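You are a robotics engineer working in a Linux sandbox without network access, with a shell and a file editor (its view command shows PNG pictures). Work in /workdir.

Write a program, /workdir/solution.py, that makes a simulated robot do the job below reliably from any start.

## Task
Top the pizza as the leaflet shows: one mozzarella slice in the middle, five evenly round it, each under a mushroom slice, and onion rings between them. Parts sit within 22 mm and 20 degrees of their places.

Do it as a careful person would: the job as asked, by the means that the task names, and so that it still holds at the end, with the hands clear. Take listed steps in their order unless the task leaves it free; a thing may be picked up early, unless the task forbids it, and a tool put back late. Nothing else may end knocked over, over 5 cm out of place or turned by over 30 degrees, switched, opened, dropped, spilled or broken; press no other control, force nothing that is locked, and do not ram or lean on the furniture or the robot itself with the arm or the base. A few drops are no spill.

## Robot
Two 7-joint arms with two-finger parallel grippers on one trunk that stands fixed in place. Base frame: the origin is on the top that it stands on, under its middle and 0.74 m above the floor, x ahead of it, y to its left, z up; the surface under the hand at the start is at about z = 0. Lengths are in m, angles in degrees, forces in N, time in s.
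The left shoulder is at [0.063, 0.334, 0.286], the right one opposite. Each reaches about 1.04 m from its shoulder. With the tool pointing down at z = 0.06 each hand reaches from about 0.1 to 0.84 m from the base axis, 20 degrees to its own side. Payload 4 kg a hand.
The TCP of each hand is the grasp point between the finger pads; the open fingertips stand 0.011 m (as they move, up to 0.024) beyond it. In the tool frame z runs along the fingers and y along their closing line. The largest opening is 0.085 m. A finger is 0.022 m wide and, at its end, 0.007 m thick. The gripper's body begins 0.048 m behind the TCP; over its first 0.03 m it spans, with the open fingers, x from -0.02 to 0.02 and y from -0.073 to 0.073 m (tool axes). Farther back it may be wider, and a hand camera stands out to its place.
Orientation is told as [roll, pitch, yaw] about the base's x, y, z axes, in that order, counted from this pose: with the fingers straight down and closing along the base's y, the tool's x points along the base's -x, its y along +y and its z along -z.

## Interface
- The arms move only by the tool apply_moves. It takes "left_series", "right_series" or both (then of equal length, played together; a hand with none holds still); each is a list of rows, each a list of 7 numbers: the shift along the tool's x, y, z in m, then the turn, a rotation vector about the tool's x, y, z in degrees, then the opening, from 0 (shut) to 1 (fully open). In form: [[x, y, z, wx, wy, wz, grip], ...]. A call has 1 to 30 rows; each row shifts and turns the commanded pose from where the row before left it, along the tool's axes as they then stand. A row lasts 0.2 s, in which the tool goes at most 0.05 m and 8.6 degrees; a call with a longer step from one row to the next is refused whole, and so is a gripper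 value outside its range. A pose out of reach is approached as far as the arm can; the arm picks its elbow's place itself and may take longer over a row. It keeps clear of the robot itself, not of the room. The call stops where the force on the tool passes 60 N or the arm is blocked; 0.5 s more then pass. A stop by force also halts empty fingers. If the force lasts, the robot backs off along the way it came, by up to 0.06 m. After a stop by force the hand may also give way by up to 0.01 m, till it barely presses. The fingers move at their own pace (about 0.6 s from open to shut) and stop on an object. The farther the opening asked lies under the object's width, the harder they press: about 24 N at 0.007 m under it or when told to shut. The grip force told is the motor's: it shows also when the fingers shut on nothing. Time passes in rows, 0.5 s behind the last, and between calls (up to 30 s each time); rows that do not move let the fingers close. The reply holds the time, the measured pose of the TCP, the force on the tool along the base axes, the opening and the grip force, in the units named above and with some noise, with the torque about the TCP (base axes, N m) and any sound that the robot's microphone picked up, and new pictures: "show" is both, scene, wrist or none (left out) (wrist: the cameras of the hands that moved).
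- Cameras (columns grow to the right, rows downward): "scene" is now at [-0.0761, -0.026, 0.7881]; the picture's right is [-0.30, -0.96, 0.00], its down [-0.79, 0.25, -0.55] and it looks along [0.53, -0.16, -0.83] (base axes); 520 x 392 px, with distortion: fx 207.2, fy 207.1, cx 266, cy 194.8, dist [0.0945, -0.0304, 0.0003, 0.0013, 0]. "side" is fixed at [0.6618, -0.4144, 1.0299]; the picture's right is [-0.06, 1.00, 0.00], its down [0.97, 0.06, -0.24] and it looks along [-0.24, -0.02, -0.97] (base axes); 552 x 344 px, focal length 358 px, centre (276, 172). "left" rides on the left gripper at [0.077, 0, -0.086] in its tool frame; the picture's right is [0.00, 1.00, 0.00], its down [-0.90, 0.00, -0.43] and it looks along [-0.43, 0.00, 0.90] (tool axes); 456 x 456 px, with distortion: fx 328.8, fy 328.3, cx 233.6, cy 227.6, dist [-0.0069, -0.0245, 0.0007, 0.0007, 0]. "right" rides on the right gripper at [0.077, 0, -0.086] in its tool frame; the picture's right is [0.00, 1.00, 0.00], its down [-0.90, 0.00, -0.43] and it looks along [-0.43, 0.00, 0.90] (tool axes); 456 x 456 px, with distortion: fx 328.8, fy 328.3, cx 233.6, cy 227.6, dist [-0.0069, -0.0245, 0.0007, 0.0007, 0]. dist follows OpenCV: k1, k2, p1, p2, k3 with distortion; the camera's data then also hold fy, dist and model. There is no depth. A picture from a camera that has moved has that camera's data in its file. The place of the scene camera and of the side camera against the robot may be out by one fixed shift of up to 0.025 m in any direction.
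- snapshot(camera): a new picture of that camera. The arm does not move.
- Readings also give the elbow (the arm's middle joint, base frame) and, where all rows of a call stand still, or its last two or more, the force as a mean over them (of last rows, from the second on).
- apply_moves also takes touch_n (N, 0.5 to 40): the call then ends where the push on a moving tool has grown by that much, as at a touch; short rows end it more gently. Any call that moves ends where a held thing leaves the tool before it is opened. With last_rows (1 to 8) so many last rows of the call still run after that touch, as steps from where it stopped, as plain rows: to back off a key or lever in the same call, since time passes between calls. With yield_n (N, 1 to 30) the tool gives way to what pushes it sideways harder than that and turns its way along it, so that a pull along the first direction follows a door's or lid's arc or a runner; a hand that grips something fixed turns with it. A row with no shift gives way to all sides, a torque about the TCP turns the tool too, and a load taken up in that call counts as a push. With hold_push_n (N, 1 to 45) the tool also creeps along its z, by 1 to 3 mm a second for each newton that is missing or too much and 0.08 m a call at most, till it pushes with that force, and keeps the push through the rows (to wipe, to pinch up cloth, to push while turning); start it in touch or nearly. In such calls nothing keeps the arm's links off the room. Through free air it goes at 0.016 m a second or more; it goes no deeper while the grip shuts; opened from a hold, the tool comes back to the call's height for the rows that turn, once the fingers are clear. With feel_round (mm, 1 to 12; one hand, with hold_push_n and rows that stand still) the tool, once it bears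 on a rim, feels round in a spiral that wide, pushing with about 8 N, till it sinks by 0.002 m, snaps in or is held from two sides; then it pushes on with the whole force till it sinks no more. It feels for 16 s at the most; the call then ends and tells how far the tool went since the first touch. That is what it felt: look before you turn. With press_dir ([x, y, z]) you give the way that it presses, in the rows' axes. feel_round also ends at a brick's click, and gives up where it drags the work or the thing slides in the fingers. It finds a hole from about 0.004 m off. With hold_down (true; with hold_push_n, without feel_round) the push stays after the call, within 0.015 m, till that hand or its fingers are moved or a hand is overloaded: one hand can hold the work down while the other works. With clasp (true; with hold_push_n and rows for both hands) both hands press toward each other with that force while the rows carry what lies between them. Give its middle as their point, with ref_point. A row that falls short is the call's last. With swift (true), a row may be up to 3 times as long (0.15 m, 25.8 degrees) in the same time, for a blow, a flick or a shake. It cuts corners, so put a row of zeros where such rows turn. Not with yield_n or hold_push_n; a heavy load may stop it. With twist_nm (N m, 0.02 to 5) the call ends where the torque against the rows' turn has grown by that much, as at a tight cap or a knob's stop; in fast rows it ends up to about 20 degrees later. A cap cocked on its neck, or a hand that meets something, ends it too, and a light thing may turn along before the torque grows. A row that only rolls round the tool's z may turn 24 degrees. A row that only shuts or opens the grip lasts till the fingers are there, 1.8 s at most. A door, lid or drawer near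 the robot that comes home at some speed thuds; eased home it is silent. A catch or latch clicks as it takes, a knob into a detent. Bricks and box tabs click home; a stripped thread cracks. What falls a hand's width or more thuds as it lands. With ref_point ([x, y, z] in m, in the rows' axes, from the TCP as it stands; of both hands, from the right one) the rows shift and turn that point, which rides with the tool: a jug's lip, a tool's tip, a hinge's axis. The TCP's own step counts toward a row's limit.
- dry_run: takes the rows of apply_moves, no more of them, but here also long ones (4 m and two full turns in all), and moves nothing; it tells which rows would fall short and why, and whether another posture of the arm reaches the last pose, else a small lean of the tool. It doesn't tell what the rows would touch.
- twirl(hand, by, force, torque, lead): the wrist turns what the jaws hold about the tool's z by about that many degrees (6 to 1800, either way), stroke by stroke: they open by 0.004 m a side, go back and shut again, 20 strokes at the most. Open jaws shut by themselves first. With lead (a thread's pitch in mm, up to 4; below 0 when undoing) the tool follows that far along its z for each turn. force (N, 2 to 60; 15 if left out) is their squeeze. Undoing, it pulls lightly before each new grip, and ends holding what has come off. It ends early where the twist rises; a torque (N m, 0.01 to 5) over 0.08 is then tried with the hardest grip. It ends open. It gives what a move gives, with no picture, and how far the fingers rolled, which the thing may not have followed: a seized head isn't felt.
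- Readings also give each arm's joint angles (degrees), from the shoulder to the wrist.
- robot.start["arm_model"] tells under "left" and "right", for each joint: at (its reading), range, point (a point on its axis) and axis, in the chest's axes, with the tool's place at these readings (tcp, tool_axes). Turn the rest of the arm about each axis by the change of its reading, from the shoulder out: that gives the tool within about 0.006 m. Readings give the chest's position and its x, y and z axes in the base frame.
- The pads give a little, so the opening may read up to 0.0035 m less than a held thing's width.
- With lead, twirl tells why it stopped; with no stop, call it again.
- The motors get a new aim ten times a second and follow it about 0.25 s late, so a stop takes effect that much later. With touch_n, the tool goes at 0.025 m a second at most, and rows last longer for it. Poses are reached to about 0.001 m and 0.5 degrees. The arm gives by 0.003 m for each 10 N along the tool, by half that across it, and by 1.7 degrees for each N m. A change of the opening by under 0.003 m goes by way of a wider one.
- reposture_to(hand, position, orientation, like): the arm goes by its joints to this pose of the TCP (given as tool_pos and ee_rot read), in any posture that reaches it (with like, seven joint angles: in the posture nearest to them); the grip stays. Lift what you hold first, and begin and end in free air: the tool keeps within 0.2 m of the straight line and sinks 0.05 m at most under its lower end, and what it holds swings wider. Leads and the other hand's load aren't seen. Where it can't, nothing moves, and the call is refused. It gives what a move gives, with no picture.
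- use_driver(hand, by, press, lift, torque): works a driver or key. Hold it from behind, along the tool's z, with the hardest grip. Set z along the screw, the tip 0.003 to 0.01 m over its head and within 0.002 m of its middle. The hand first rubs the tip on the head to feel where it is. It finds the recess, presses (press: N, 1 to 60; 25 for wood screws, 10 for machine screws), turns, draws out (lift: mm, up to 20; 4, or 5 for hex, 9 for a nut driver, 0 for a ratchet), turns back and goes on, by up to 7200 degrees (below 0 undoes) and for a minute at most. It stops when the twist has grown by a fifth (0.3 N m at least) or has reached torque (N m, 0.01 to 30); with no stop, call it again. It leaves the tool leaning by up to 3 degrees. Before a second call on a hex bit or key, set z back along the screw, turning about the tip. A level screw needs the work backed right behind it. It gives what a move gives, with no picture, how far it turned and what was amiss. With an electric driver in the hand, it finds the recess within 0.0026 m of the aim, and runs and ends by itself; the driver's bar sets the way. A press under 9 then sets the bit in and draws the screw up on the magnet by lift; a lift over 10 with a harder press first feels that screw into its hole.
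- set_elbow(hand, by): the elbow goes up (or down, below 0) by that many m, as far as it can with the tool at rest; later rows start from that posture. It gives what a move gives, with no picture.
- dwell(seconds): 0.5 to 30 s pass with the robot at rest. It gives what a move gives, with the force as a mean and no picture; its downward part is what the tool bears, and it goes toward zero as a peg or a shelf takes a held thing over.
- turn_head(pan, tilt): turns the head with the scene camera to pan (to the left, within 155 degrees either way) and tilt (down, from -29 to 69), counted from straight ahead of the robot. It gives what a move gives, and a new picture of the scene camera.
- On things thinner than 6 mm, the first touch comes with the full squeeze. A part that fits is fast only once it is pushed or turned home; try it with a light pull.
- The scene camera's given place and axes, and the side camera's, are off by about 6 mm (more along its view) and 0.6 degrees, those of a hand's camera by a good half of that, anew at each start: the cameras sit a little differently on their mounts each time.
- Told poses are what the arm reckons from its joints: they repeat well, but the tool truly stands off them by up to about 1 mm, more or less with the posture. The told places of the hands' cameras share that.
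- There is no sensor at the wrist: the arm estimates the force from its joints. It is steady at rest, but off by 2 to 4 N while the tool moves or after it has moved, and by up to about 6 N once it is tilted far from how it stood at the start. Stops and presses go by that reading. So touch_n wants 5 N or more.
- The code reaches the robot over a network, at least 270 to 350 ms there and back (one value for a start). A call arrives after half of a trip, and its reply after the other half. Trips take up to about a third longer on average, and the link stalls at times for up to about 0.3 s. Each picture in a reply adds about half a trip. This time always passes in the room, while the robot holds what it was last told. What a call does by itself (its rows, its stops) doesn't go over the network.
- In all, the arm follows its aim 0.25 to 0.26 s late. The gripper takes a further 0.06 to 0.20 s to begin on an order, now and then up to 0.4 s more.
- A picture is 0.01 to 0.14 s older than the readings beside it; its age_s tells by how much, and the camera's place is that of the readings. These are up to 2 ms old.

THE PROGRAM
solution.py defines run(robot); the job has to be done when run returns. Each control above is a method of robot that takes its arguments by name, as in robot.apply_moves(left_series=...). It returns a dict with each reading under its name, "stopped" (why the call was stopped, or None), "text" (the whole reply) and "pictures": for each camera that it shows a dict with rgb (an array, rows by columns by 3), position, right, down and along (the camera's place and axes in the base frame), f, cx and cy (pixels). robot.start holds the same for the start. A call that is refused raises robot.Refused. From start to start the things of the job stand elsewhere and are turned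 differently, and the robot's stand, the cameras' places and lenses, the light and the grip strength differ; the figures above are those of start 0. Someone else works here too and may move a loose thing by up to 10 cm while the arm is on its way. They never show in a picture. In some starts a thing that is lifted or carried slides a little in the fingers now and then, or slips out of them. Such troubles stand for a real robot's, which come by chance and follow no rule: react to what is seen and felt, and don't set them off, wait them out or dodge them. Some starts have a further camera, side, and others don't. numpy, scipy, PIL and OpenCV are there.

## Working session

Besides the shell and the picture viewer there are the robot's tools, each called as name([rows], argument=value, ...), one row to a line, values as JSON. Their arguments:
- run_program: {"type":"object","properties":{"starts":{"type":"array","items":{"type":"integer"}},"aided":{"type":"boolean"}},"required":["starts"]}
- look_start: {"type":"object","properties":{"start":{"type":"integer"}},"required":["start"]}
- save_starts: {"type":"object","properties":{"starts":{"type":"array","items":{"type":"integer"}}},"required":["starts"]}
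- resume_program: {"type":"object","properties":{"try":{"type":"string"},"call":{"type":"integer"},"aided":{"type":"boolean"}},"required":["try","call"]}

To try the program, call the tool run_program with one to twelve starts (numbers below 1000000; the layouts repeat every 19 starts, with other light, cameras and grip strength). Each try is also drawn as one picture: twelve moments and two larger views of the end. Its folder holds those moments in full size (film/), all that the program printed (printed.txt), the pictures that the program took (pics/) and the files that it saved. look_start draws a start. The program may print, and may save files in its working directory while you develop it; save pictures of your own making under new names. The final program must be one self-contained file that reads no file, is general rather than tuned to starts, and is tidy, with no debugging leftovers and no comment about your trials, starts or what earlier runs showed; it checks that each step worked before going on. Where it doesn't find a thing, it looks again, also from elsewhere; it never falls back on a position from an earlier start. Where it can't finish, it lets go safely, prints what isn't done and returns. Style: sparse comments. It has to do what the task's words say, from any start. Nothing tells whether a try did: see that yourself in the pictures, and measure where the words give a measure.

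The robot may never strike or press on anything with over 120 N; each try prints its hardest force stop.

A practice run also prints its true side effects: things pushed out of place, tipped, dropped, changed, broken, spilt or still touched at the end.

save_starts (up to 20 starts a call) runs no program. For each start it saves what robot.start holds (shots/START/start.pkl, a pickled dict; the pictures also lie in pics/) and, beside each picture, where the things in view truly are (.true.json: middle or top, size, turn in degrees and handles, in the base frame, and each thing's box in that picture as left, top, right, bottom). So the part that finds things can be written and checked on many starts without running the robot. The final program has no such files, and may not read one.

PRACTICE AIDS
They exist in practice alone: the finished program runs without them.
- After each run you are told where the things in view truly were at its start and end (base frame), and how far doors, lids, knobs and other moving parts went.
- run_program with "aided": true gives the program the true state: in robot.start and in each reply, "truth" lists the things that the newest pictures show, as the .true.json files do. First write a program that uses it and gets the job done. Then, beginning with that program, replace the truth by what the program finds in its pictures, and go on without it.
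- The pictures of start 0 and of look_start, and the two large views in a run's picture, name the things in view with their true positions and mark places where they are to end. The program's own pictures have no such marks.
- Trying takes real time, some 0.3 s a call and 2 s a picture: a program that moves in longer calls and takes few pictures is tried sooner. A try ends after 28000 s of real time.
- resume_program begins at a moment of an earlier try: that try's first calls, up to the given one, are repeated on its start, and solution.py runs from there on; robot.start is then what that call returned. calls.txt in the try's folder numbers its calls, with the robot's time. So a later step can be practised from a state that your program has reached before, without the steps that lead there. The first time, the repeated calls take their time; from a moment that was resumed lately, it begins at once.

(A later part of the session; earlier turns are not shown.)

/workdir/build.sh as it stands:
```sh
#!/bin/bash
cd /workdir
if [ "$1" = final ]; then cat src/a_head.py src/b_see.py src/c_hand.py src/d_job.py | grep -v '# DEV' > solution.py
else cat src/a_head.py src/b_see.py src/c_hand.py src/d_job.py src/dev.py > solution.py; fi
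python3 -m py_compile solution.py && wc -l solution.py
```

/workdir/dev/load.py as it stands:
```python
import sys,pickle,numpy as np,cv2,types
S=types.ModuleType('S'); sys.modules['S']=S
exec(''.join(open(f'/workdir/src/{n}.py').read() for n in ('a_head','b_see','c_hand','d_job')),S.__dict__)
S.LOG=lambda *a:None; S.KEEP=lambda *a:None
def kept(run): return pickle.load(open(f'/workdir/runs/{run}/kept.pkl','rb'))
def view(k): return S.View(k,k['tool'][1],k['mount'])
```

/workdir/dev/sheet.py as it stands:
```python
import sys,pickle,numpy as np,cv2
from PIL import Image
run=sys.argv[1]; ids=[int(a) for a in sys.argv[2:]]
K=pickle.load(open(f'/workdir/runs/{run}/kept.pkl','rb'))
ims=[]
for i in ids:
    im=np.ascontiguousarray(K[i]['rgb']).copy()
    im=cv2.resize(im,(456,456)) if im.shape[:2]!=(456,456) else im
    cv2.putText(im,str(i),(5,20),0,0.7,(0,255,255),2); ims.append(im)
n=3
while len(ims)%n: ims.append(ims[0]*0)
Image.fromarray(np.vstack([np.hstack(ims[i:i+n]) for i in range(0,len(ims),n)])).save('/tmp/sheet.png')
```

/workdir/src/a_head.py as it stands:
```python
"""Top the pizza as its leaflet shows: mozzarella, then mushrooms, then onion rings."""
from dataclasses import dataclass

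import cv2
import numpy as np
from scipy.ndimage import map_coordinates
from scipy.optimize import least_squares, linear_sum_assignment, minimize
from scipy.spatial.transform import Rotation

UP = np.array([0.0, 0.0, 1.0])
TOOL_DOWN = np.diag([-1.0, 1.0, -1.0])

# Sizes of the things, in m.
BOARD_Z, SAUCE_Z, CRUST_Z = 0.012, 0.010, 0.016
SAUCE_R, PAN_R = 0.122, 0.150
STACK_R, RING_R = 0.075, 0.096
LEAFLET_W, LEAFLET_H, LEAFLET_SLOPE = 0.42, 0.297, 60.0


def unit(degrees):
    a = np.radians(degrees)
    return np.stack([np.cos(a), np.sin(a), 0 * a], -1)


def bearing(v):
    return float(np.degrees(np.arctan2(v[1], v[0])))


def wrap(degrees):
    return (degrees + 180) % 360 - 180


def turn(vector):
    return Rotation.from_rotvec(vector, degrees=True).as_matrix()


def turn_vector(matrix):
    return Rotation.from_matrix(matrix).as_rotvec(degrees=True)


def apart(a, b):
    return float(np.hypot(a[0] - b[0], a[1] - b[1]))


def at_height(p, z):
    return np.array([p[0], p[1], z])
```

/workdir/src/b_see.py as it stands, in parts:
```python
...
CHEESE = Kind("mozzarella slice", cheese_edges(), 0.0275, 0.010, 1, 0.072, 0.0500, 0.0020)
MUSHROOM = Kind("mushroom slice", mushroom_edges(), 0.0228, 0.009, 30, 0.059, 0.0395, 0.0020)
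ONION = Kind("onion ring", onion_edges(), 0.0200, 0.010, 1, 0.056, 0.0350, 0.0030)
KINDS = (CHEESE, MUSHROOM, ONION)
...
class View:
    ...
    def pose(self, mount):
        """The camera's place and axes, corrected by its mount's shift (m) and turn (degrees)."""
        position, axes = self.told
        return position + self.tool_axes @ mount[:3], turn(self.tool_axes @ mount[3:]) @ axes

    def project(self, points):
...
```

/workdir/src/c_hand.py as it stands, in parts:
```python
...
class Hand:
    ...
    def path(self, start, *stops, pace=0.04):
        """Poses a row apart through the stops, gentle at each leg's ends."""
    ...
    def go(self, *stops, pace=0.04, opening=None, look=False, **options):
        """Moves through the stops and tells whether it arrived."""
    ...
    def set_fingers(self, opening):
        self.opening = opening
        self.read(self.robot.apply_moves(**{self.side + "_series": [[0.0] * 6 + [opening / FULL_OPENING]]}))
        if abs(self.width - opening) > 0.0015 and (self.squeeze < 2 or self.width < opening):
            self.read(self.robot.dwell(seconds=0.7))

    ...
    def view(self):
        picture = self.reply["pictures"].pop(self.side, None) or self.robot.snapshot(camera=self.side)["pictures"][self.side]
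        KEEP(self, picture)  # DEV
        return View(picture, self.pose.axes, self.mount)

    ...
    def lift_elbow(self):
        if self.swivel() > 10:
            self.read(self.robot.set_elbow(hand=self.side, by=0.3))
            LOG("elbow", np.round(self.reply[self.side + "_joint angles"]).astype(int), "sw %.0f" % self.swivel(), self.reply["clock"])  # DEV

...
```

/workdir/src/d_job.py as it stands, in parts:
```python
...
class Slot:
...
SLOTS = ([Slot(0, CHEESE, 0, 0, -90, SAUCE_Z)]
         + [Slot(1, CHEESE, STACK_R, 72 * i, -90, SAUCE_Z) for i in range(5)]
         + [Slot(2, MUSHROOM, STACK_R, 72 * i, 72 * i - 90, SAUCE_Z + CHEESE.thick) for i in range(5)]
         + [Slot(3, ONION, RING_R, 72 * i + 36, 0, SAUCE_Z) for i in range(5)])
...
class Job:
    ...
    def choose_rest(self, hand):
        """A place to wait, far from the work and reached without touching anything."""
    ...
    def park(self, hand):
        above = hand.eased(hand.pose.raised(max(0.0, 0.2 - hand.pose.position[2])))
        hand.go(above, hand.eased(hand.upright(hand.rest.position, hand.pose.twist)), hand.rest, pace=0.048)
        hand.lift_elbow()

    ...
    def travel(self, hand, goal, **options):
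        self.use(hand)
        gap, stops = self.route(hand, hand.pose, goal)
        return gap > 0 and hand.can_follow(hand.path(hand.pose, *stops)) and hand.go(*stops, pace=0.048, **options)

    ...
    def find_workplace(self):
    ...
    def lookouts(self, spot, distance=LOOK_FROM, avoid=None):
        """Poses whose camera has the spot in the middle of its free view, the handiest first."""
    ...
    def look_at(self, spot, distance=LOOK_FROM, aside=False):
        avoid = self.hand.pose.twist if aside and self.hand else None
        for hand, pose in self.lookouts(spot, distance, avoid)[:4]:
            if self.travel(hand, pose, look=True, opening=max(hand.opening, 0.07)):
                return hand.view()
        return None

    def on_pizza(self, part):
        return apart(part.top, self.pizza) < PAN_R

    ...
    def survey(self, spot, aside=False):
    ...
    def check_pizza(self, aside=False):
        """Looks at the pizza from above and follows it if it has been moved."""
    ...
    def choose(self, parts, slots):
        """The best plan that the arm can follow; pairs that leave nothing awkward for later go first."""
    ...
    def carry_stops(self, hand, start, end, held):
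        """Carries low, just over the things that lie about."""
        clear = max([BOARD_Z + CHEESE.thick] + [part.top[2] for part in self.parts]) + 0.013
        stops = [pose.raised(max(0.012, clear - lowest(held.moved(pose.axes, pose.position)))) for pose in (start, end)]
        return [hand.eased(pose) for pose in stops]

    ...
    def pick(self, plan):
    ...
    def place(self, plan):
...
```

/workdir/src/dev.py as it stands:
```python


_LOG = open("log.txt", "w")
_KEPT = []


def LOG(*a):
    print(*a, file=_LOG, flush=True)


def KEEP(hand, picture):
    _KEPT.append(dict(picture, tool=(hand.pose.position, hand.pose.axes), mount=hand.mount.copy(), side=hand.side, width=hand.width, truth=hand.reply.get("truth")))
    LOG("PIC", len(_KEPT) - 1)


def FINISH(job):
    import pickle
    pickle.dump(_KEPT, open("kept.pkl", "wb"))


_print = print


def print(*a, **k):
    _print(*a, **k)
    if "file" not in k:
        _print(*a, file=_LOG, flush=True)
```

```bash
cd /workdir && sed -n 91,190p runs/012_start7/log.txt | grep -vE "dry run|\[\]" | sed 's/miss.*sw/sw/' | cut -c1-200; python3 - <<'E'
import sys; sys.path.insert(0,'/workdir/dev')
from load import *
for run,i in (('012_start7',7),('012_start7',8),('012_start7',10),('012_start5',23),('012_start2',11)):
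    T=kept(run)[i]['truth']; T=T if isinstance(T,list) else T['things']
    print(run,i,[(t['centre'],t['tilt']) for t in T if t['name'].startswith('mozz')])
E
python3 dev/sheet.py 012_start7 8 10 11; cp /tmp/sheet.png /tmp/a.png; python3 dev/sheet.py 012_start5 23 25 26; python3 -c "
from PIL import Image; import numpy as np
Image.fromarray(np.vstack([np.array(Image.open(f)) for f in ('/tmp/a.png','/tmp/sheet.png')])).save('/tmp/sheet.png')"
```

```text
   sauce edge 51 of 54
left at [367. 101.  33.] tw 20 sw 8 t 102.6 
   set 0.0536 9.6
left at [342.  30. 240.] tw 20 sw 7 t 107.2 
PIC 12
pizza [341.3  29.9  10. ] share 0.89
   mozzarella slice [(367, 100, 20, -96, 0.91), (340, 31, 20, -91, 0.92)]
PLAN left mozzarella slice [437. 363.  22.] slot 1 0 twist 37 -35 lean 0.0 0.0 cost 0.8
left at [437. 363.  53.] tw 37 sw 18 t 113.9 
PIC 13
   hover [-0.7 -0.8 -0.1] -3.7 score 0.94 free dz -0.1 tilt 1.7
left at [437. 363.  34.] tw 37 sw 17 t 116.0 
   grip 0.0536 10.5
left at [416.  28.  57.] tw -35 sw 2 t 122.7 
   carried 0.0536 10.4
PIC 14
   in hand [1.  0.3 0.2] 1.2 score 0.70 free dz -1.4 tilt 1.0 sc 0.74
   sauce edge 50 of 50
left at [416.  30.  32.] tw -33 sw 2 t 125.0 
   set 0.0536 10.2
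left at [341.  30. 240.] tw -33 sw 1 t 129.3 
PIC 15
pizza [342.3  28.8  10. ] share 0.91
   mozzarella slice [(368, 100, 20, 63, 0.93), (341, 30, 20, -95, 0.95), (418, 27, 20, -95, 0.95)]
PLAN left mozzarella slice [444. 275.  22.] slot 1 288 twist 66 -70 lean 0.0 0.0 cost 1.8
left at [444. 275.  53.] tw 66 sw 18 t 137.5 
PIC 16
   hover [-0.3  0.  -0.2] 0.2 score 0.93 free dz -0.8 tilt 0.8
left at [444. 275.  34.] tw 66 sw 17 t 139.6 
   grip 0.0536 10.2
left at [364. -43.  57.] tw -70 sw 11 t 147.7 
   carried 0.0532 9.3
PIC 17
   in hand [ 1.5 -0.2  0.2] -1.3 score 0.81 free dz -1.5 tilt 1.1 sc 0.86
   sauce edge 59 of 59
left at [365. -42.  33.] tw -69 sw 10 t 150.0 
   set 0.0532 9.8
left at [342.  29. 240.] tw -69 sw 7 t 154.7 
PIC 18
pizza [340.5  29.8  10. ] share 0.91
   mozzarella slice [(367, 101, 20, 54, 0.93), (340, 31, 20, -94, 0.95), (364, -43, 20, -91, 0.95), (417, 28, 20, 120, 0.93)]
left at [285. 725. 420.] tw -10 sw 23 t 163.0 
left at [285. 725. 420.] tw 0 sw 24 t 164.2 
elbow [-39  22  37  62 -13 100  12] sw 17 165.8
PLAN right mozzarella slice [264. 261.  22.] slot 1 144 twist -86 72 lean 0.0 0.0 cost 5.0
right at [258. 295. 270.] tw 0 sw 23 t 173.1 
PIC 19
   mozzarella slice [(265, 262, 22, -175, 0.95), (259, 351, 22, 111, 0.96)]
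right at [265. 262. 132.] tw 40 sw 25 t 176.9 
PIC 20
right at [265. 262. 172.] tw 120 sw 40 t 181.2 
PIC 21
calibration [-0.85  2.67 -0.25  0.31  0.06  0.03] 6 rms 0.09
   mozzarella slice [(265, 261, 22, -175, 0.95), (259, 350, 22, 117, 0.96), (367, 101, 20, 54, 0.93)]
PLAN right mozzarella slice [265. 261.  22.] slot 1 216 twist -36 63 lean 0.0 0.0 cost 1.6
right at [265. 261.  53.] tw -36 sw 11 t 190.4 
PIC 22
   hover [-0.1  0.6  0.1] -4.9 score 0.94 free dz 1.0 tilt 1.1
right at [265. 262.  34.] tw -36 sw 12 t 192.5 
   grip 0.0536 8.5
right at [279. -13.  57.] tw 63 sw 21 t 198.0 
   carried 0.0536 8.8
PIC 23
   in hand [-1.1  0.5  0. ] 1.1 score 0.67 free dz -1.5 tilt 2.4 sc 0.82
   sauce edge 53 of 57
right at [278. -13.  33.] tw 67 sw 20 t 200.4 
   set 0.0536 8.6
right at [340.  30. 240.] tw 67 sw 25 t 205.1 
PIC 24
pizza [341.4  33.2  10. ] share 0.92
   mozzarella slice [(364, -43, 20, 63, 0.92), (418, 28, 20, -84, 0.94), (341, 33, 20, -93, 0.95), (369, 102, 20, -87, 0.95), (278, -12, 20, 58, 0.92)]
elbow [ 36  26 -23  89  10  68  58] sw 12 208.1
PLAN right mozzarella slice [259. 350.  22.] slot 1 144 twist -62 102 lean 0.7 0.8 cost 5.5
012_start7 7 [([0.257, 0.349, 0.017], 0), ([0.264, 0.261, 0.017], 0), ([0.347, 0.356, 0.017], 0), ([0.34, 0.032, 0.015], 0), ([0.437, 0.364, 0.017], 0), ([0.444, 0.276, 0.017], 0)]
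012_start7 8 [([0.257, 0.349, 0.017], 0), ([0.264, 0.261, 0.017], 0), ([0.359, 0.263, 0.017], 0), ([0.34, 0.032, 0.015], 0), ([0.437, 0.364, 0.017], 0), ([0.444, 0.276, 0.017], 0)]
012_start7 10 [([0.257, 0.349, 0.017], 0), ([0.264, 0.261, 0.017], 0), ([0.359, 0.263, 0.017], 0), ([0.34, 0.032, 0.015], 0), ([0.437, 0.364, 0.017], 0), ([0.444, 0.276, 0.017], 0)]
012_start5 23 [([0.239, -0.114, 0.017], 0), ([0.409, -0.165, 0.015], 0), ([0.496, -0.176, 0.015], 0), ([0.442, -0.225, 0.015], 0), ([0.37, -0.243, 0.015], 0), ([0.509, -0.264, 0.015], 0)]
012_start2 11 [([0.253, 0.335, 0.017], 0), ([0.254, 0.247, 0.017], 0), ([0.441, 0.028, 0.015], 0), ([0.365, 0.029, 0.015], 0), ([0.321, 0.107, 0.015], 0), ([0.434, 0.249, 0.017], 0)]
```

View /tmp/sheet.png

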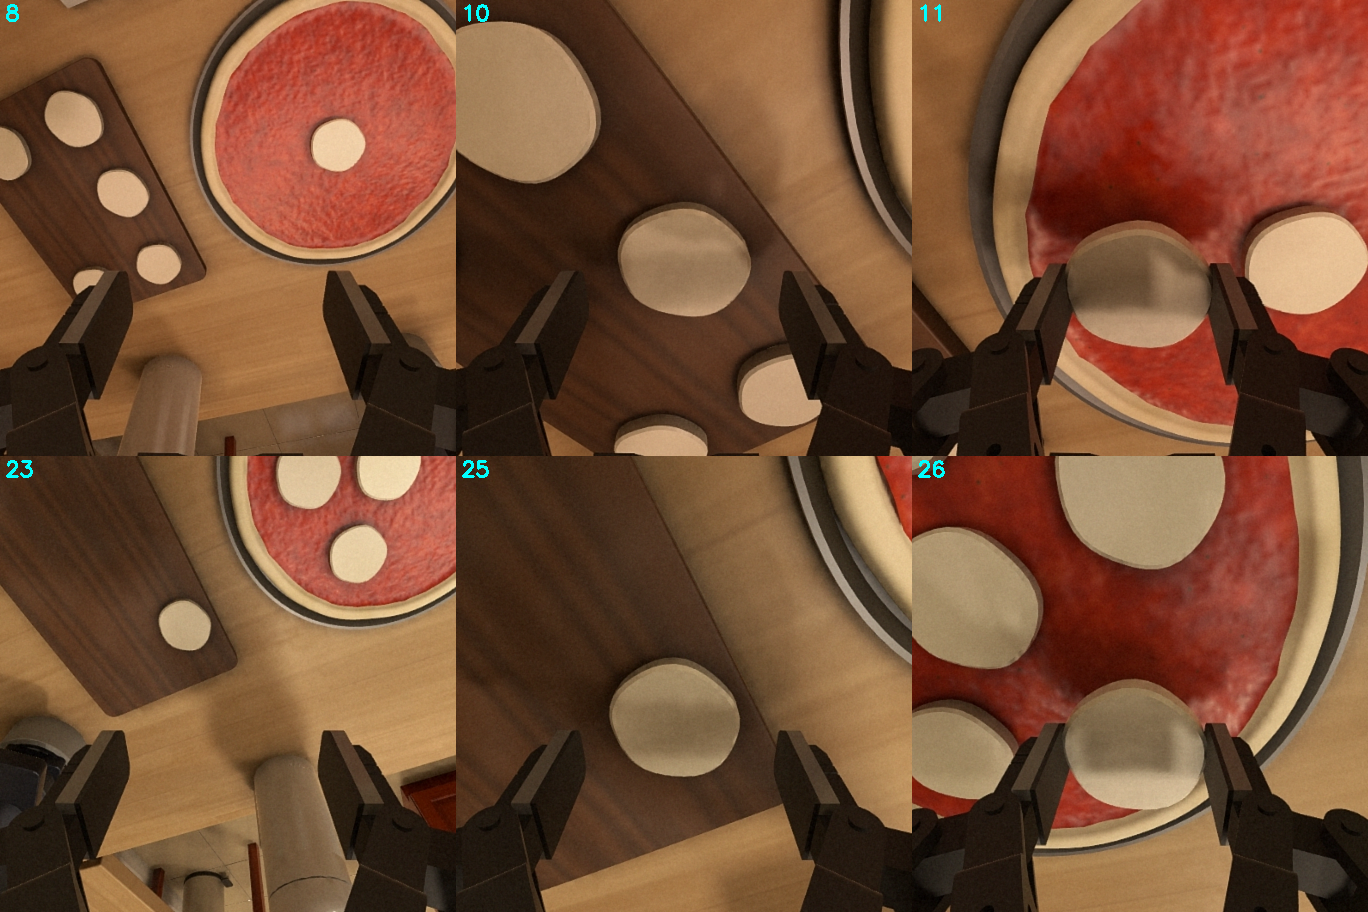

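```bash
cd /workdir && cp solution.py dev/v2_dev.py && cat > src/x_drops.py <<'E'


def run(robot):
    job = Job(robot)
    rng = np.random.default_rng(int(abs(robot.start["left_tool_pos"][0]) * 1e4))
    try:
        job.find_workplace()
        for hand in job.hands:
            hand.rest = job.choose_rest(hand)
        for hand in job.hands:
            hand.lift_elbow(); job.park(hand)
        job.survey(job.boards[CHEESE]); job.check_pizza()
        normal = {CHEESE: 3, MUSHROOM: 1, ONION: 0}
        slots = {CHEESE: [SLOTS[0], SLOTS[2], SLOTS[5]], MUSHROOM: [SLOTS[10]], ONION: []}
        angles = list(rng.permutation(np.arange(30, 340, 32)))
        for kind in KINDS:
            if kind is not CHEESE:
                job.survey(job.boards[kind])
            todo = [p for p in job.parts if p.kind is kind and apart(p.top, job.boards[kind]) < 0.15 and apart(p.top, job.pizza) > 0.2]
            for n in range(len(todo)):
                if n < normal[kind]:
                    plan = job.choose(todo, [slots[kind][n]])
                    todo.remove(plan.part)
                    if job.pick(plan):
                        job.place(plan)
                    continue
                mode = ["rim", "over", "edge", "rim", "over"][(n - normal[kind]) % 5]
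                if mode == "rim":
                    spot = job.pizza + rng.uniform(0.125, 0.17) * unit(job.phase + np.clip(angles.pop(), 55, 305))
                elif mode == "over":
                    on = [p for p in job.parts if job.on_pizza(p) and apart(p.top, job.pizza) < 0.1]
                    spot = on[rng.integers(len(on))].top + rng.uniform(0.018, 0.036) * unit(rng.uniform(0, 360))
                else:
                    side = 1 if kind is CHEESE else -1
                    spot = job.pizza + rng.uniform(0.16, 0.19) * unit(job.phase + 90 * side) + rng.uniform(-0.1, 0.08) * unit(job.phase)
                slot = Slot(9, kind, apart(spot, job.pizza), bearing(spot - job.pizza) - job.phase, rng.uniform(0, 360), 0.02)
                plan = job.choose(todo, [slot])
                if plan is None:
                    continue
                todo.remove(plan.part)
                if not job.pick(plan):
                    continue
                hand = plan.hand
                hand.go(*job.carry_stops(hand, hand.pose, plan.place, job.held), pace=0.04)
                hand.set_fingers(0.07)
                LOG("DROP", kind.name, mode, spot.round(3).tolist())
                aim = at_height(spot + rng.uniform(0, 0.03) * unit(rng.uniform(0, 360)), 0.02)
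                job.look_at(aim, 0.17)
                twist = job.hand.pose.twist
                poses = [p for h, p in job.lookouts(aim, 0.17) if h is job.hand and abs(p.twist - twist) > 95]
                if poses and job.travel(job.hand, poses[0], look=True):
                    job.hand.view()
                LOG("AIM", aim.round(3).tolist())
                job.hand.lift_elbow()
    finally:
        FINISH(job)
E
cat src/a_head.py src/b_see.py src/c_hand.py src/d_job.py src/dev.py src/x_drops.py > solution.py && python3 -m py_compile solution.py
```

```text
(no output)
```

run_program(starts=[1,3,8,10], aided=true)

```text
start 1: the program ran to its end; ended at 397 s after 190 calls; force stops 0; side effects: none; picture: runs/013_start1/film.png
truly, at the start (base frame, m): pizza base middle [0.346, 0.039, 0.008], turned -88.0 degrees; mozzarella slice middle [0.272, 0.362, 0.017], turned 107.0 degrees; mozzarella slice middle [0.267, 0.275, 0.017], turned 174.0 degrees; mozzarella slice middle [0.362, 0.357, 0.017], turned -119.0 degrees; mozzarella slice middle [0.357, 0.269, 0.017], turned -52.0 degrees; mozzarella slice middle [0.452, 0.352, 0.017], turned 15.0 degrees; mozzarella slice middle [0.446, 0.264, 0.017], turned 82.0 degrees; mushroom slice middle [0.262, -0.182, 0.017], turned 110.0 degrees; mushroom slice middle [0.262, -0.25, 0.017], turned 177.0 degrees; mushroom slice middle [0.262, -0.318, 0.017], turned -116.0 degrees; mushroom slice middle [0.334, -0.182, 0.017], turned -49.0 degrees; mushroom slice middle [0.334, -0.25, 0.017], turned 18.0 degrees; onion ring middle [0.406, -0.182, 0.017], turned 110.0 degrees; onion ring middle [0.406, -0.25, 0.017], turned 177.0 degrees; onion ring middle [0.406, -0.318, 0.017], turned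 -116.0 degrees; onion ring middle [0.478, -0.182, 0.017], turned -49.0 degrees
truly, at the end (base frame, m): pizza base middle [0.346, 0.039, 0.008], turned -88.0 degrees; mozzarella slice middle [0.36, 0.009, 0.025], turned 70.0 degrees; mozzarella slice middle [0.315, 0.199, 0.015], turned 141.0 degrees; mozzarella slice middle [0.37, 0.11, 0.015], turned -90.0 degrees; mozzarella slice middle [0.346, 0.038, 0.015], turned -89.0 degrees; mozzarella slice middle [0.369, -0.032, 0.015], turned -90.0 degrees; mozzarella slice middle [0.298, -0.119, 0.011], turned -168.0 degrees; mushroom slice middle [0.33, 0.101, 0.019], turned -91.0 degrees; mushroom slice middle [0.368, -0.033, 0.029], turned -163.0 degrees; mushroom slice middle [0.435, -0.092, 0.011], turned -115.0 degrees; mushroom slice middle [0.204, 0.099, 0.012], turned -75.0 degrees; mushroom slice middle [0.299, -0.129, 0.018], turned -53.0 degrees; onion ring middle [0.224, -0.068, 0.011], turned 92.0 degrees; onion ring middle [0.357, 0.063, 0.022], turned -171.0 degrees; onion ring middle [0.354, 0.071, 0.03], turned -99.0 degrees; onion ring middle [0.348, -0.142, 0.014], turned -54.0 degrees

start 3: the program ran to its end; ended at 415 s after 193 calls; force stops 0; side effects: none; picture: runs/013_start3/film.png
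truly, at the start (base frame, m): pizza base middle [0.399, -0.246, 0.008], turned -45.0 degrees; mozzarella slice middle [0.126, -0.087, 0.017], turned 157.0 degrees; mozzarella slice middle [0.19, -0.147, 0.017], turned -136.0 degrees; mozzarella slice middle [0.188, -0.021, 0.017], turned -69.0 degrees; mozzarella slice middle [0.251, -0.082, 0.017], turned -2.0 degrees; mozzarella slice middle [0.249, 0.044, 0.017], turned 65.0 degrees; mozzarella slice middle [0.313, -0.016, 0.017], turned 132.0 degrees; mushroom slice middle [0.491, -0.473, 0.017], turned 155.0 degrees; mushroom slice middle [0.538, -0.521, 0.017], turned -138.0 degrees; mushroom slice middle [0.586, -0.57, 0.017], turned -71.0 degrees; mushroom slice middle [0.542, -0.423, 0.017], turned -4.0 degrees; mushroom slice middle [0.59, -0.471, 0.017], turned 63.0 degrees; onion ring middle [0.593, -0.372, 0.017], turned 155.0 degrees; onion ring middle [0.641, -0.42, 0.017], turned -138.0 degrees; onion ring middle [0.689, -0.468, 0.017], turned -71.0 degrees; onion ring middle [0.643, -0.321, 0.017], turned -4.0 degrees
truly, at the end (base frame, m): pizza base middle [0.399, -0.246, 0.008], turned -45.0 degrees; mozzarella slice middle [0.473, -0.281, 0.015], turned -41.0 degrees; mozzarella slice middle [0.342, -0.164, 0.023], turned 92.0 degrees; mozzarella slice middle [0.366, -0.181, 0.015], turned -39.0 degrees; mozzarella slice middle [0.4, -0.246, 0.015], turned -39.0 degrees; mozzarella slice middle [0.281, -0.103, 0.017], turned -152.0 degrees; mozzarella slice middle [0.374, -0.096, 0.014], turned 140.0 degrees; mushroom slice middle [0.286, -0.297, 0.019], turned 160.0 degrees; mushroom slice middle [0.47, -0.282, 0.024], turned -117.0 degrees; mushroom slice middle [0.497, -0.298, 0.026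], turned -86.0 degrees; mushroom slice middle [0.554, -0.348, 0.012], turned -134.0 degrees; mushroom slice middle [0.344, -0.079, 0.014], turned -167.0 degrees; onion ring middle [0.401, -0.216, 0.021], turned 173.0 degrees; onion ring middle [0.531, -0.319, 0.017], turned -105.0 degrees; onion ring middle [0.481, -0.388, 0.01], turned -70.0 degrees; onion ring middle [0.44, -0.284, 0.025], turned 130.0 degrees

start 8: the program ran to its end; ended at 410 s after 192 calls; force stops 0; side effects: none; picture: runs/013_start8/film.png
truly, at the start (base frame, m): pizza base middle [0.354, 0.032, 0.008], turned -88.0 degrees; mozzarella slice middle [0.27, 0.352, 0.017], turned 107.0 degrees; mozzarella slice middle [0.264, 0.264, 0.017], turned 174.0 degrees; mozzarella slice middle [0.36, 0.346, 0.017], turned -119.0 degrees; mozzarella slice middle [0.354, 0.258, 0.017], turned -52.0 degrees; mozzarella slice middle [0.449, 0.341, 0.017], turned 15.0 degrees; mozzarella slice middle [0.444, 0.253, 0.017], turned 82.0 degrees; mushroom slice middle [0.262, -0.182, 0.017], turned 110.0 degrees; mushroom slice middle [0.262, -0.25, 0.017], turned 177.0 degrees; mushroom slice middle [0.262, -0.318, 0.017], turned -116.0 degrees; mushroom slice middle [0.334, -0.182, 0.017], turned -49.0 degrees; mushroom slice middle [0.334, -0.25, 0.017], turned 18.0 degrees; onion ring middle [0.406, -0.182, 0.017], turned 110.0 degrees; onion ring middle [0.406, -0.25, 0.017], turned 177.0 degrees; onion ring middle [0.406, -0.318, 0.017], turned -116.0 degrees; onion ring middle [0.478, -0.182, 0.017], turned -49.0 degrees
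truly, at the end (base frame, m): pizza base middle [0.354, 0.032, 0.008], turned -88.0 degrees; mozzarella slice middle [0.388, -0.078, 0.023], turned 55.0 degrees; mozzarella slice middle [0.314, 0.203, 0.013], turned -131.0 degrees; mozzarella slice middle [0.377, 0.102, 0.015], turned -84.0 degrees; mozzarella slice middle [0.353, 0.031, 0.015], turned -88.0 degrees; mozzarella slice middle [0.375, -0.041, 0.015], turned -92.0 degrees; mozzarella slice middle [0.212, 0.09, 0.014], turned 133.0 degrees; mushroom slice middle [0.38, -0.117, 0.018], turned 137.0 degrees; mushroom slice middle [0.373, -0.034, 0.024], turned -155.0 degrees; mushroom slice middle [0.344, 0.185, 0.022], turned -91.0 degrees; mushroom slice middle [0.341, -0.002, 0.02], turned 150.0 degrees; mushroom slice middle [0.419, -0.13, 0.011], turned -52.0 degrees; onion ring middle [0.405, -0.181, 0.017], turned 110.0 degrees; onion ring middle [0.417, -0.035, 0.02], turned -171.0 degrees; onion ring middle [0.313, -0.064, 0.015], turned -82.0 degrees; onion ring middle [0.381, -0.132, 0.017], turned -31.0 degrees

start 10: the program ran to its end; ended at 435 s after 215 calls; force stops 0; side effects: none; picture: runs/013_start10/film.png
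truly, at the start (base frame, m): pizza base middle [0.4, -0.176, 0.008], turned -45.0 degrees; mozzarella slice middle [0.127, -0.01, 0.017], turned 156.0 degrees; mozzarella slice middle [0.191, -0.071, 0.017], turned -137.0 degrees; mozzarella slice middle [0.19, 0.055, 0.017], turned -70.0 degrees; mozzarella slice middle [0.253, -0.006, 0.017], turned -3.0 degrees; mozzarella slice middle [0.252, 0.12, 0.017], turned 64.0 degrees; mozzarella slice middle [0.315, 0.059, 0.017], turned 131.0 degrees; mushroom slice middle [0.502, -0.415, 0.017], turned 157.0 degrees; mushroom slice middle [0.551, -0.462, 0.017], turned -136.0 degrees; mushroom slice middle [0.6, -0.509, 0.017], turned -69.0 degrees; mushroom slice middle [0.551, -0.363, 0.017], turned -2.0 degrees; mushroom slice middle [0.601, -0.41, 0.017], turned 65.0 degrees; onion ring middle [0.601, -0.311, 0.017], turned 157.0 degrees; onion ring middle [0.65, -0.358, 0.017], turned -136.0 degrees; onion ring middle [0.699, -0.404, 0.017], turned -69.0 degrees; onion ring middle [0.65, -0.258, 0.017], turned -2.0 degrees
truly, at the end (base frame, m): pizza base middle [0.4, -0.176, 0.008], turned -45.0 degrees; mozzarella slice middle [0.327, 0.006, 0.017], turned -151.0 degrees; mozzarella slice middle [0.478, -0.314, 0.013], turned -140.0 degrees; mozzarella slice middle [0.401, -0.175, 0.015], turned -47.0 degrees; mozzarella slice middle [0.367, -0.108, 0.015], turned -45.0 degrees; mozzarella slice middle [0.467, -0.209, 0.015], turned -46.0 degrees; mozzarella slice middle [0.393, -0.207, 0.022], turned -97.0 degrees; mushroom slice middle [0.503, -0.208, 0.024], turned -170.0 degrees; mushroom slice middle [0.466, -0.209, 0.024], turned -117.0 degrees; mushroom slice middle [0.235, -0.149, 0.009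], turned -47.0 degrees; mushroom slice middle [0.562, -0.256, 0.005], turned -48.0 degrees; mushroom slice middle [0.601, -0.41, 0.017], turned 65.0 degrees; onion ring middle [0.359, -0.133, 0.022], turned -163.0 degrees; onion ring middle [0.565, -0.206, 0.01], turned -97.0 degrees; onion ring middle [0.473, -0.14, 0.015], turned 33.0 degrees; onion ring middle [0.391, -0.301, 0.02], turned -2.0 degrees
```

```bash
cd /workdir && ./build.sh && cat > dev/drops.py <<'E'
import sys,re,ast; sys.path.insert(0,'/workdir/dev')
from load import *
def samples():
    out=[]
    for run in ('013_start1','013_start3','013_start8','013_start10'):
        K=kept(run); cur=None
        for line in open(f'/workdir/runs/{run}/log.txt'):
            if line.startswith('DROP'):
                m=re.match(r'DROP (\w+ \w+) (\w+) (.*)',line); cur=dict(run=run,kind=m[1],mode=m[2],spot=np.array(ast.literal_eval(m[3])),pics=[],ids=[])
            elif line.startswith('PIC') and cur: i=int(line.split()[1]); cur['pics'].append(K[i]); cur['ids'].append(i)
            elif line.startswith('AIM'):
                cur['aim']=np.array(ast.literal_eval(line[4:])); T=[]
                for k in cur['pics']:
                    for t in (k['truth'] if isinstance(k['truth'],list) else k['truth']['things']):
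                        if not any(np.allclose(t['centre'],u['centre'],atol=.003) for u in T): T.append(t)
                cur['all']=T
                c=[t for t in T if t['name']==cur['kind']]
                cur['true']=min(c,key=lambda t:S.apart(t['centre'],cur['spot'])) if c else None
                if cur['true'] and S.apart(cur['true']['centre'],cur['spot'])>.03: cur['true']=None
                out.append(cur); cur=None
    return out
if __name__=='__main__':
    from PIL import Image
    D=samples(); tiles=[]
    for n,d in enumerate(D):
        print(n,d['run'],d['kind'][:4],d['mode'],len(d['pics']),d['true'] and (d['true']['centre'],d['true']['tilt']))
        for k in (d['pics']+d['pics'])[:2]:
            v=view(k); u,w,_=v.project(np.array(d['true']['centre'] if d['true'] else S.at_height(d['spot'],.02)))
            t=cv2.getRectSubPix(np.ascontiguousarray(k['rgb']),(130,130),(float(u),float(w))); cv2.putText(t,str(n),(2,14),0,0.5,(0,255,255),1); tiles.append(t)
    while len(tiles)%12: tiles.append(tiles[0]*0)
    Image.fromarray(np.vstack([np.hstack(tiles[i:i+12]) for i in range(0,len(tiles),12)])).save('/tmp/sheet.png')
E
python3 dev/drops.py; grep -h "FAILED" runs/013*/log.txt | cut -c1-100 | wc -l; grep -h "stopped in" runs/013*/log.txt | sed 's/miss.*sw/sw/' | cut -c1-200
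```

```text
1229 solution.py
0 013_start1 mozz rim 2 ([0.298, -0.119, 0.011], 13)
1 013_start1 mozz over 2 ([0.36, 0.008, 0.025], 0)
2 013_start1 mozz edge 2 ([0.315, 0.199, 0.015], 2)
3 013_start1 mush rim 2 ([0.204, 0.099, 0.012], 25)
4 013_start1 mush over 2 ([0.33, 0.101, 0.019], 17)
5 013_start1 mush edge 2 ([0.299, -0.129, 0.018], 13)
6 013_start1 mush rim 2 ([0.435, -0.092, 0.011], 20)
7 013_start1 onio rim 2 ([0.224, -0.068, 0.011], 17)
8 013_start1 onio over 2 ([0.356, 0.061, 0.023], 27)
9 013_start1 onio edge 2 ([0.348, -0.142, 0.014], 27)
10 013_start1 onio rim 2 None
11 013_start1 onio over 2 ([0.357, 0.063, 0.022], 25)
12 013_start3 mozz rim 2 ([0.374, -0.096, 0.014], 22)
13 013_start3 mozz over 2 ([0.342, -0.164, 0.023], 21)
14 013_start3 mozz edge 2 ([0.281, -0.103, 0.017], 0)
15 013_start3 mush rim 2 ([0.286, -0.297, 0.019], 15)
16 013_start3 mush over 2 ([0.497, -0.298, 0.026], 38)
17 013_start3 mush edge 2 ([0.554, -0.348, 0.012], 23)
18 013_start3 mush rim 2 ([0.344, -0.079, 0.014], 28)
19 013_start3 onio rim 2 ([0.531, -0.319, 0.017], 11)
20 013_start3 onio over 2 ([0.401, -0.216, 0.021], 22)
21 013_start3 onio edge 2 None
22 013_start3 onio rim 2 ([0.481, -0.388, 0.01], 16)
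23 013_start3 onio over 2 ([0.44, -0.284, 0.025], 36)
24 013_start8 mozz rim 2 ([0.212, 0.089, 0.014], 22)
25 013_start8 mozz over 2 ([0.387, -0.075, 0.023], 7)
26 013_start8 mozz edge 2 ([0.315, 0.203, 0.013], 20)
27 013_start8 mush rim 2 ([0.393, -0.114, 0.02], 49)
28 013_start8 mush over 2 ([0.341, -0.002, 0.021], 20)
29 013_start8 mush edge 2 ([0.417, -0.145, 0.014], 28)
30 013_start8 mush rim 2 ([0.344, 0.185, 0.022], 6)
31 013_start8 onio rim 2 None
32 013_start8 onio over 2 ([0.417, -0.035, 0.02], 16)
33 013_start8 onio edge 2 ([0.381, -0.132, 0.017], 43)
34 013_start8 onio rim 2 None
35 013_start8 onio over 2 None
36 013_start10 mozz rim 2 ([0.478, -0.314, 0.013], 19)
37 013_start10 mozz over 2 ([0.393, -0.206, 0.022], 19)
38 013_start10 mozz edge 2 ([0.327, 0.006, 0.017], 0)
39 013_start10 mush rim 2 ([0.235, -0.149, 0.009], 14)
40 013_start10 mush over 2 ([0.499, -0.208, 0.025], 33)
41 013_start10 mush edge 2 ([0.562, -0.256, 0.005], 0)
42 013_start10 onio rim 2 ([0.565, -0.206, 0.01], 15)
43 013_start10 onio over 2 ([0.359, -0.133, 0.022], 26)
44 013_start10 onio edge 2 None
45 013_start10 onio rim 2 ([0.391, -0.301, 0.02], 17)
46 013_start10 onio over 2 None
1
left at [252. -58.  75.] tw 0 sw 7 t 294.8 stopped in row 3 (left hand): the held thing left the tool; the commanded pose is now the measured one
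FAILED MOVE 8] left joints allow a turn about the tool's z of: [200.0, -200.0] chest position: [0.0, 0.0001, 0.2857] chest axes: [[1.0, 0.0, 0.0], [0.0, 1.0, 0.0], [0.0, 0.0, 1.0]] head pan, tilt: [-0
```

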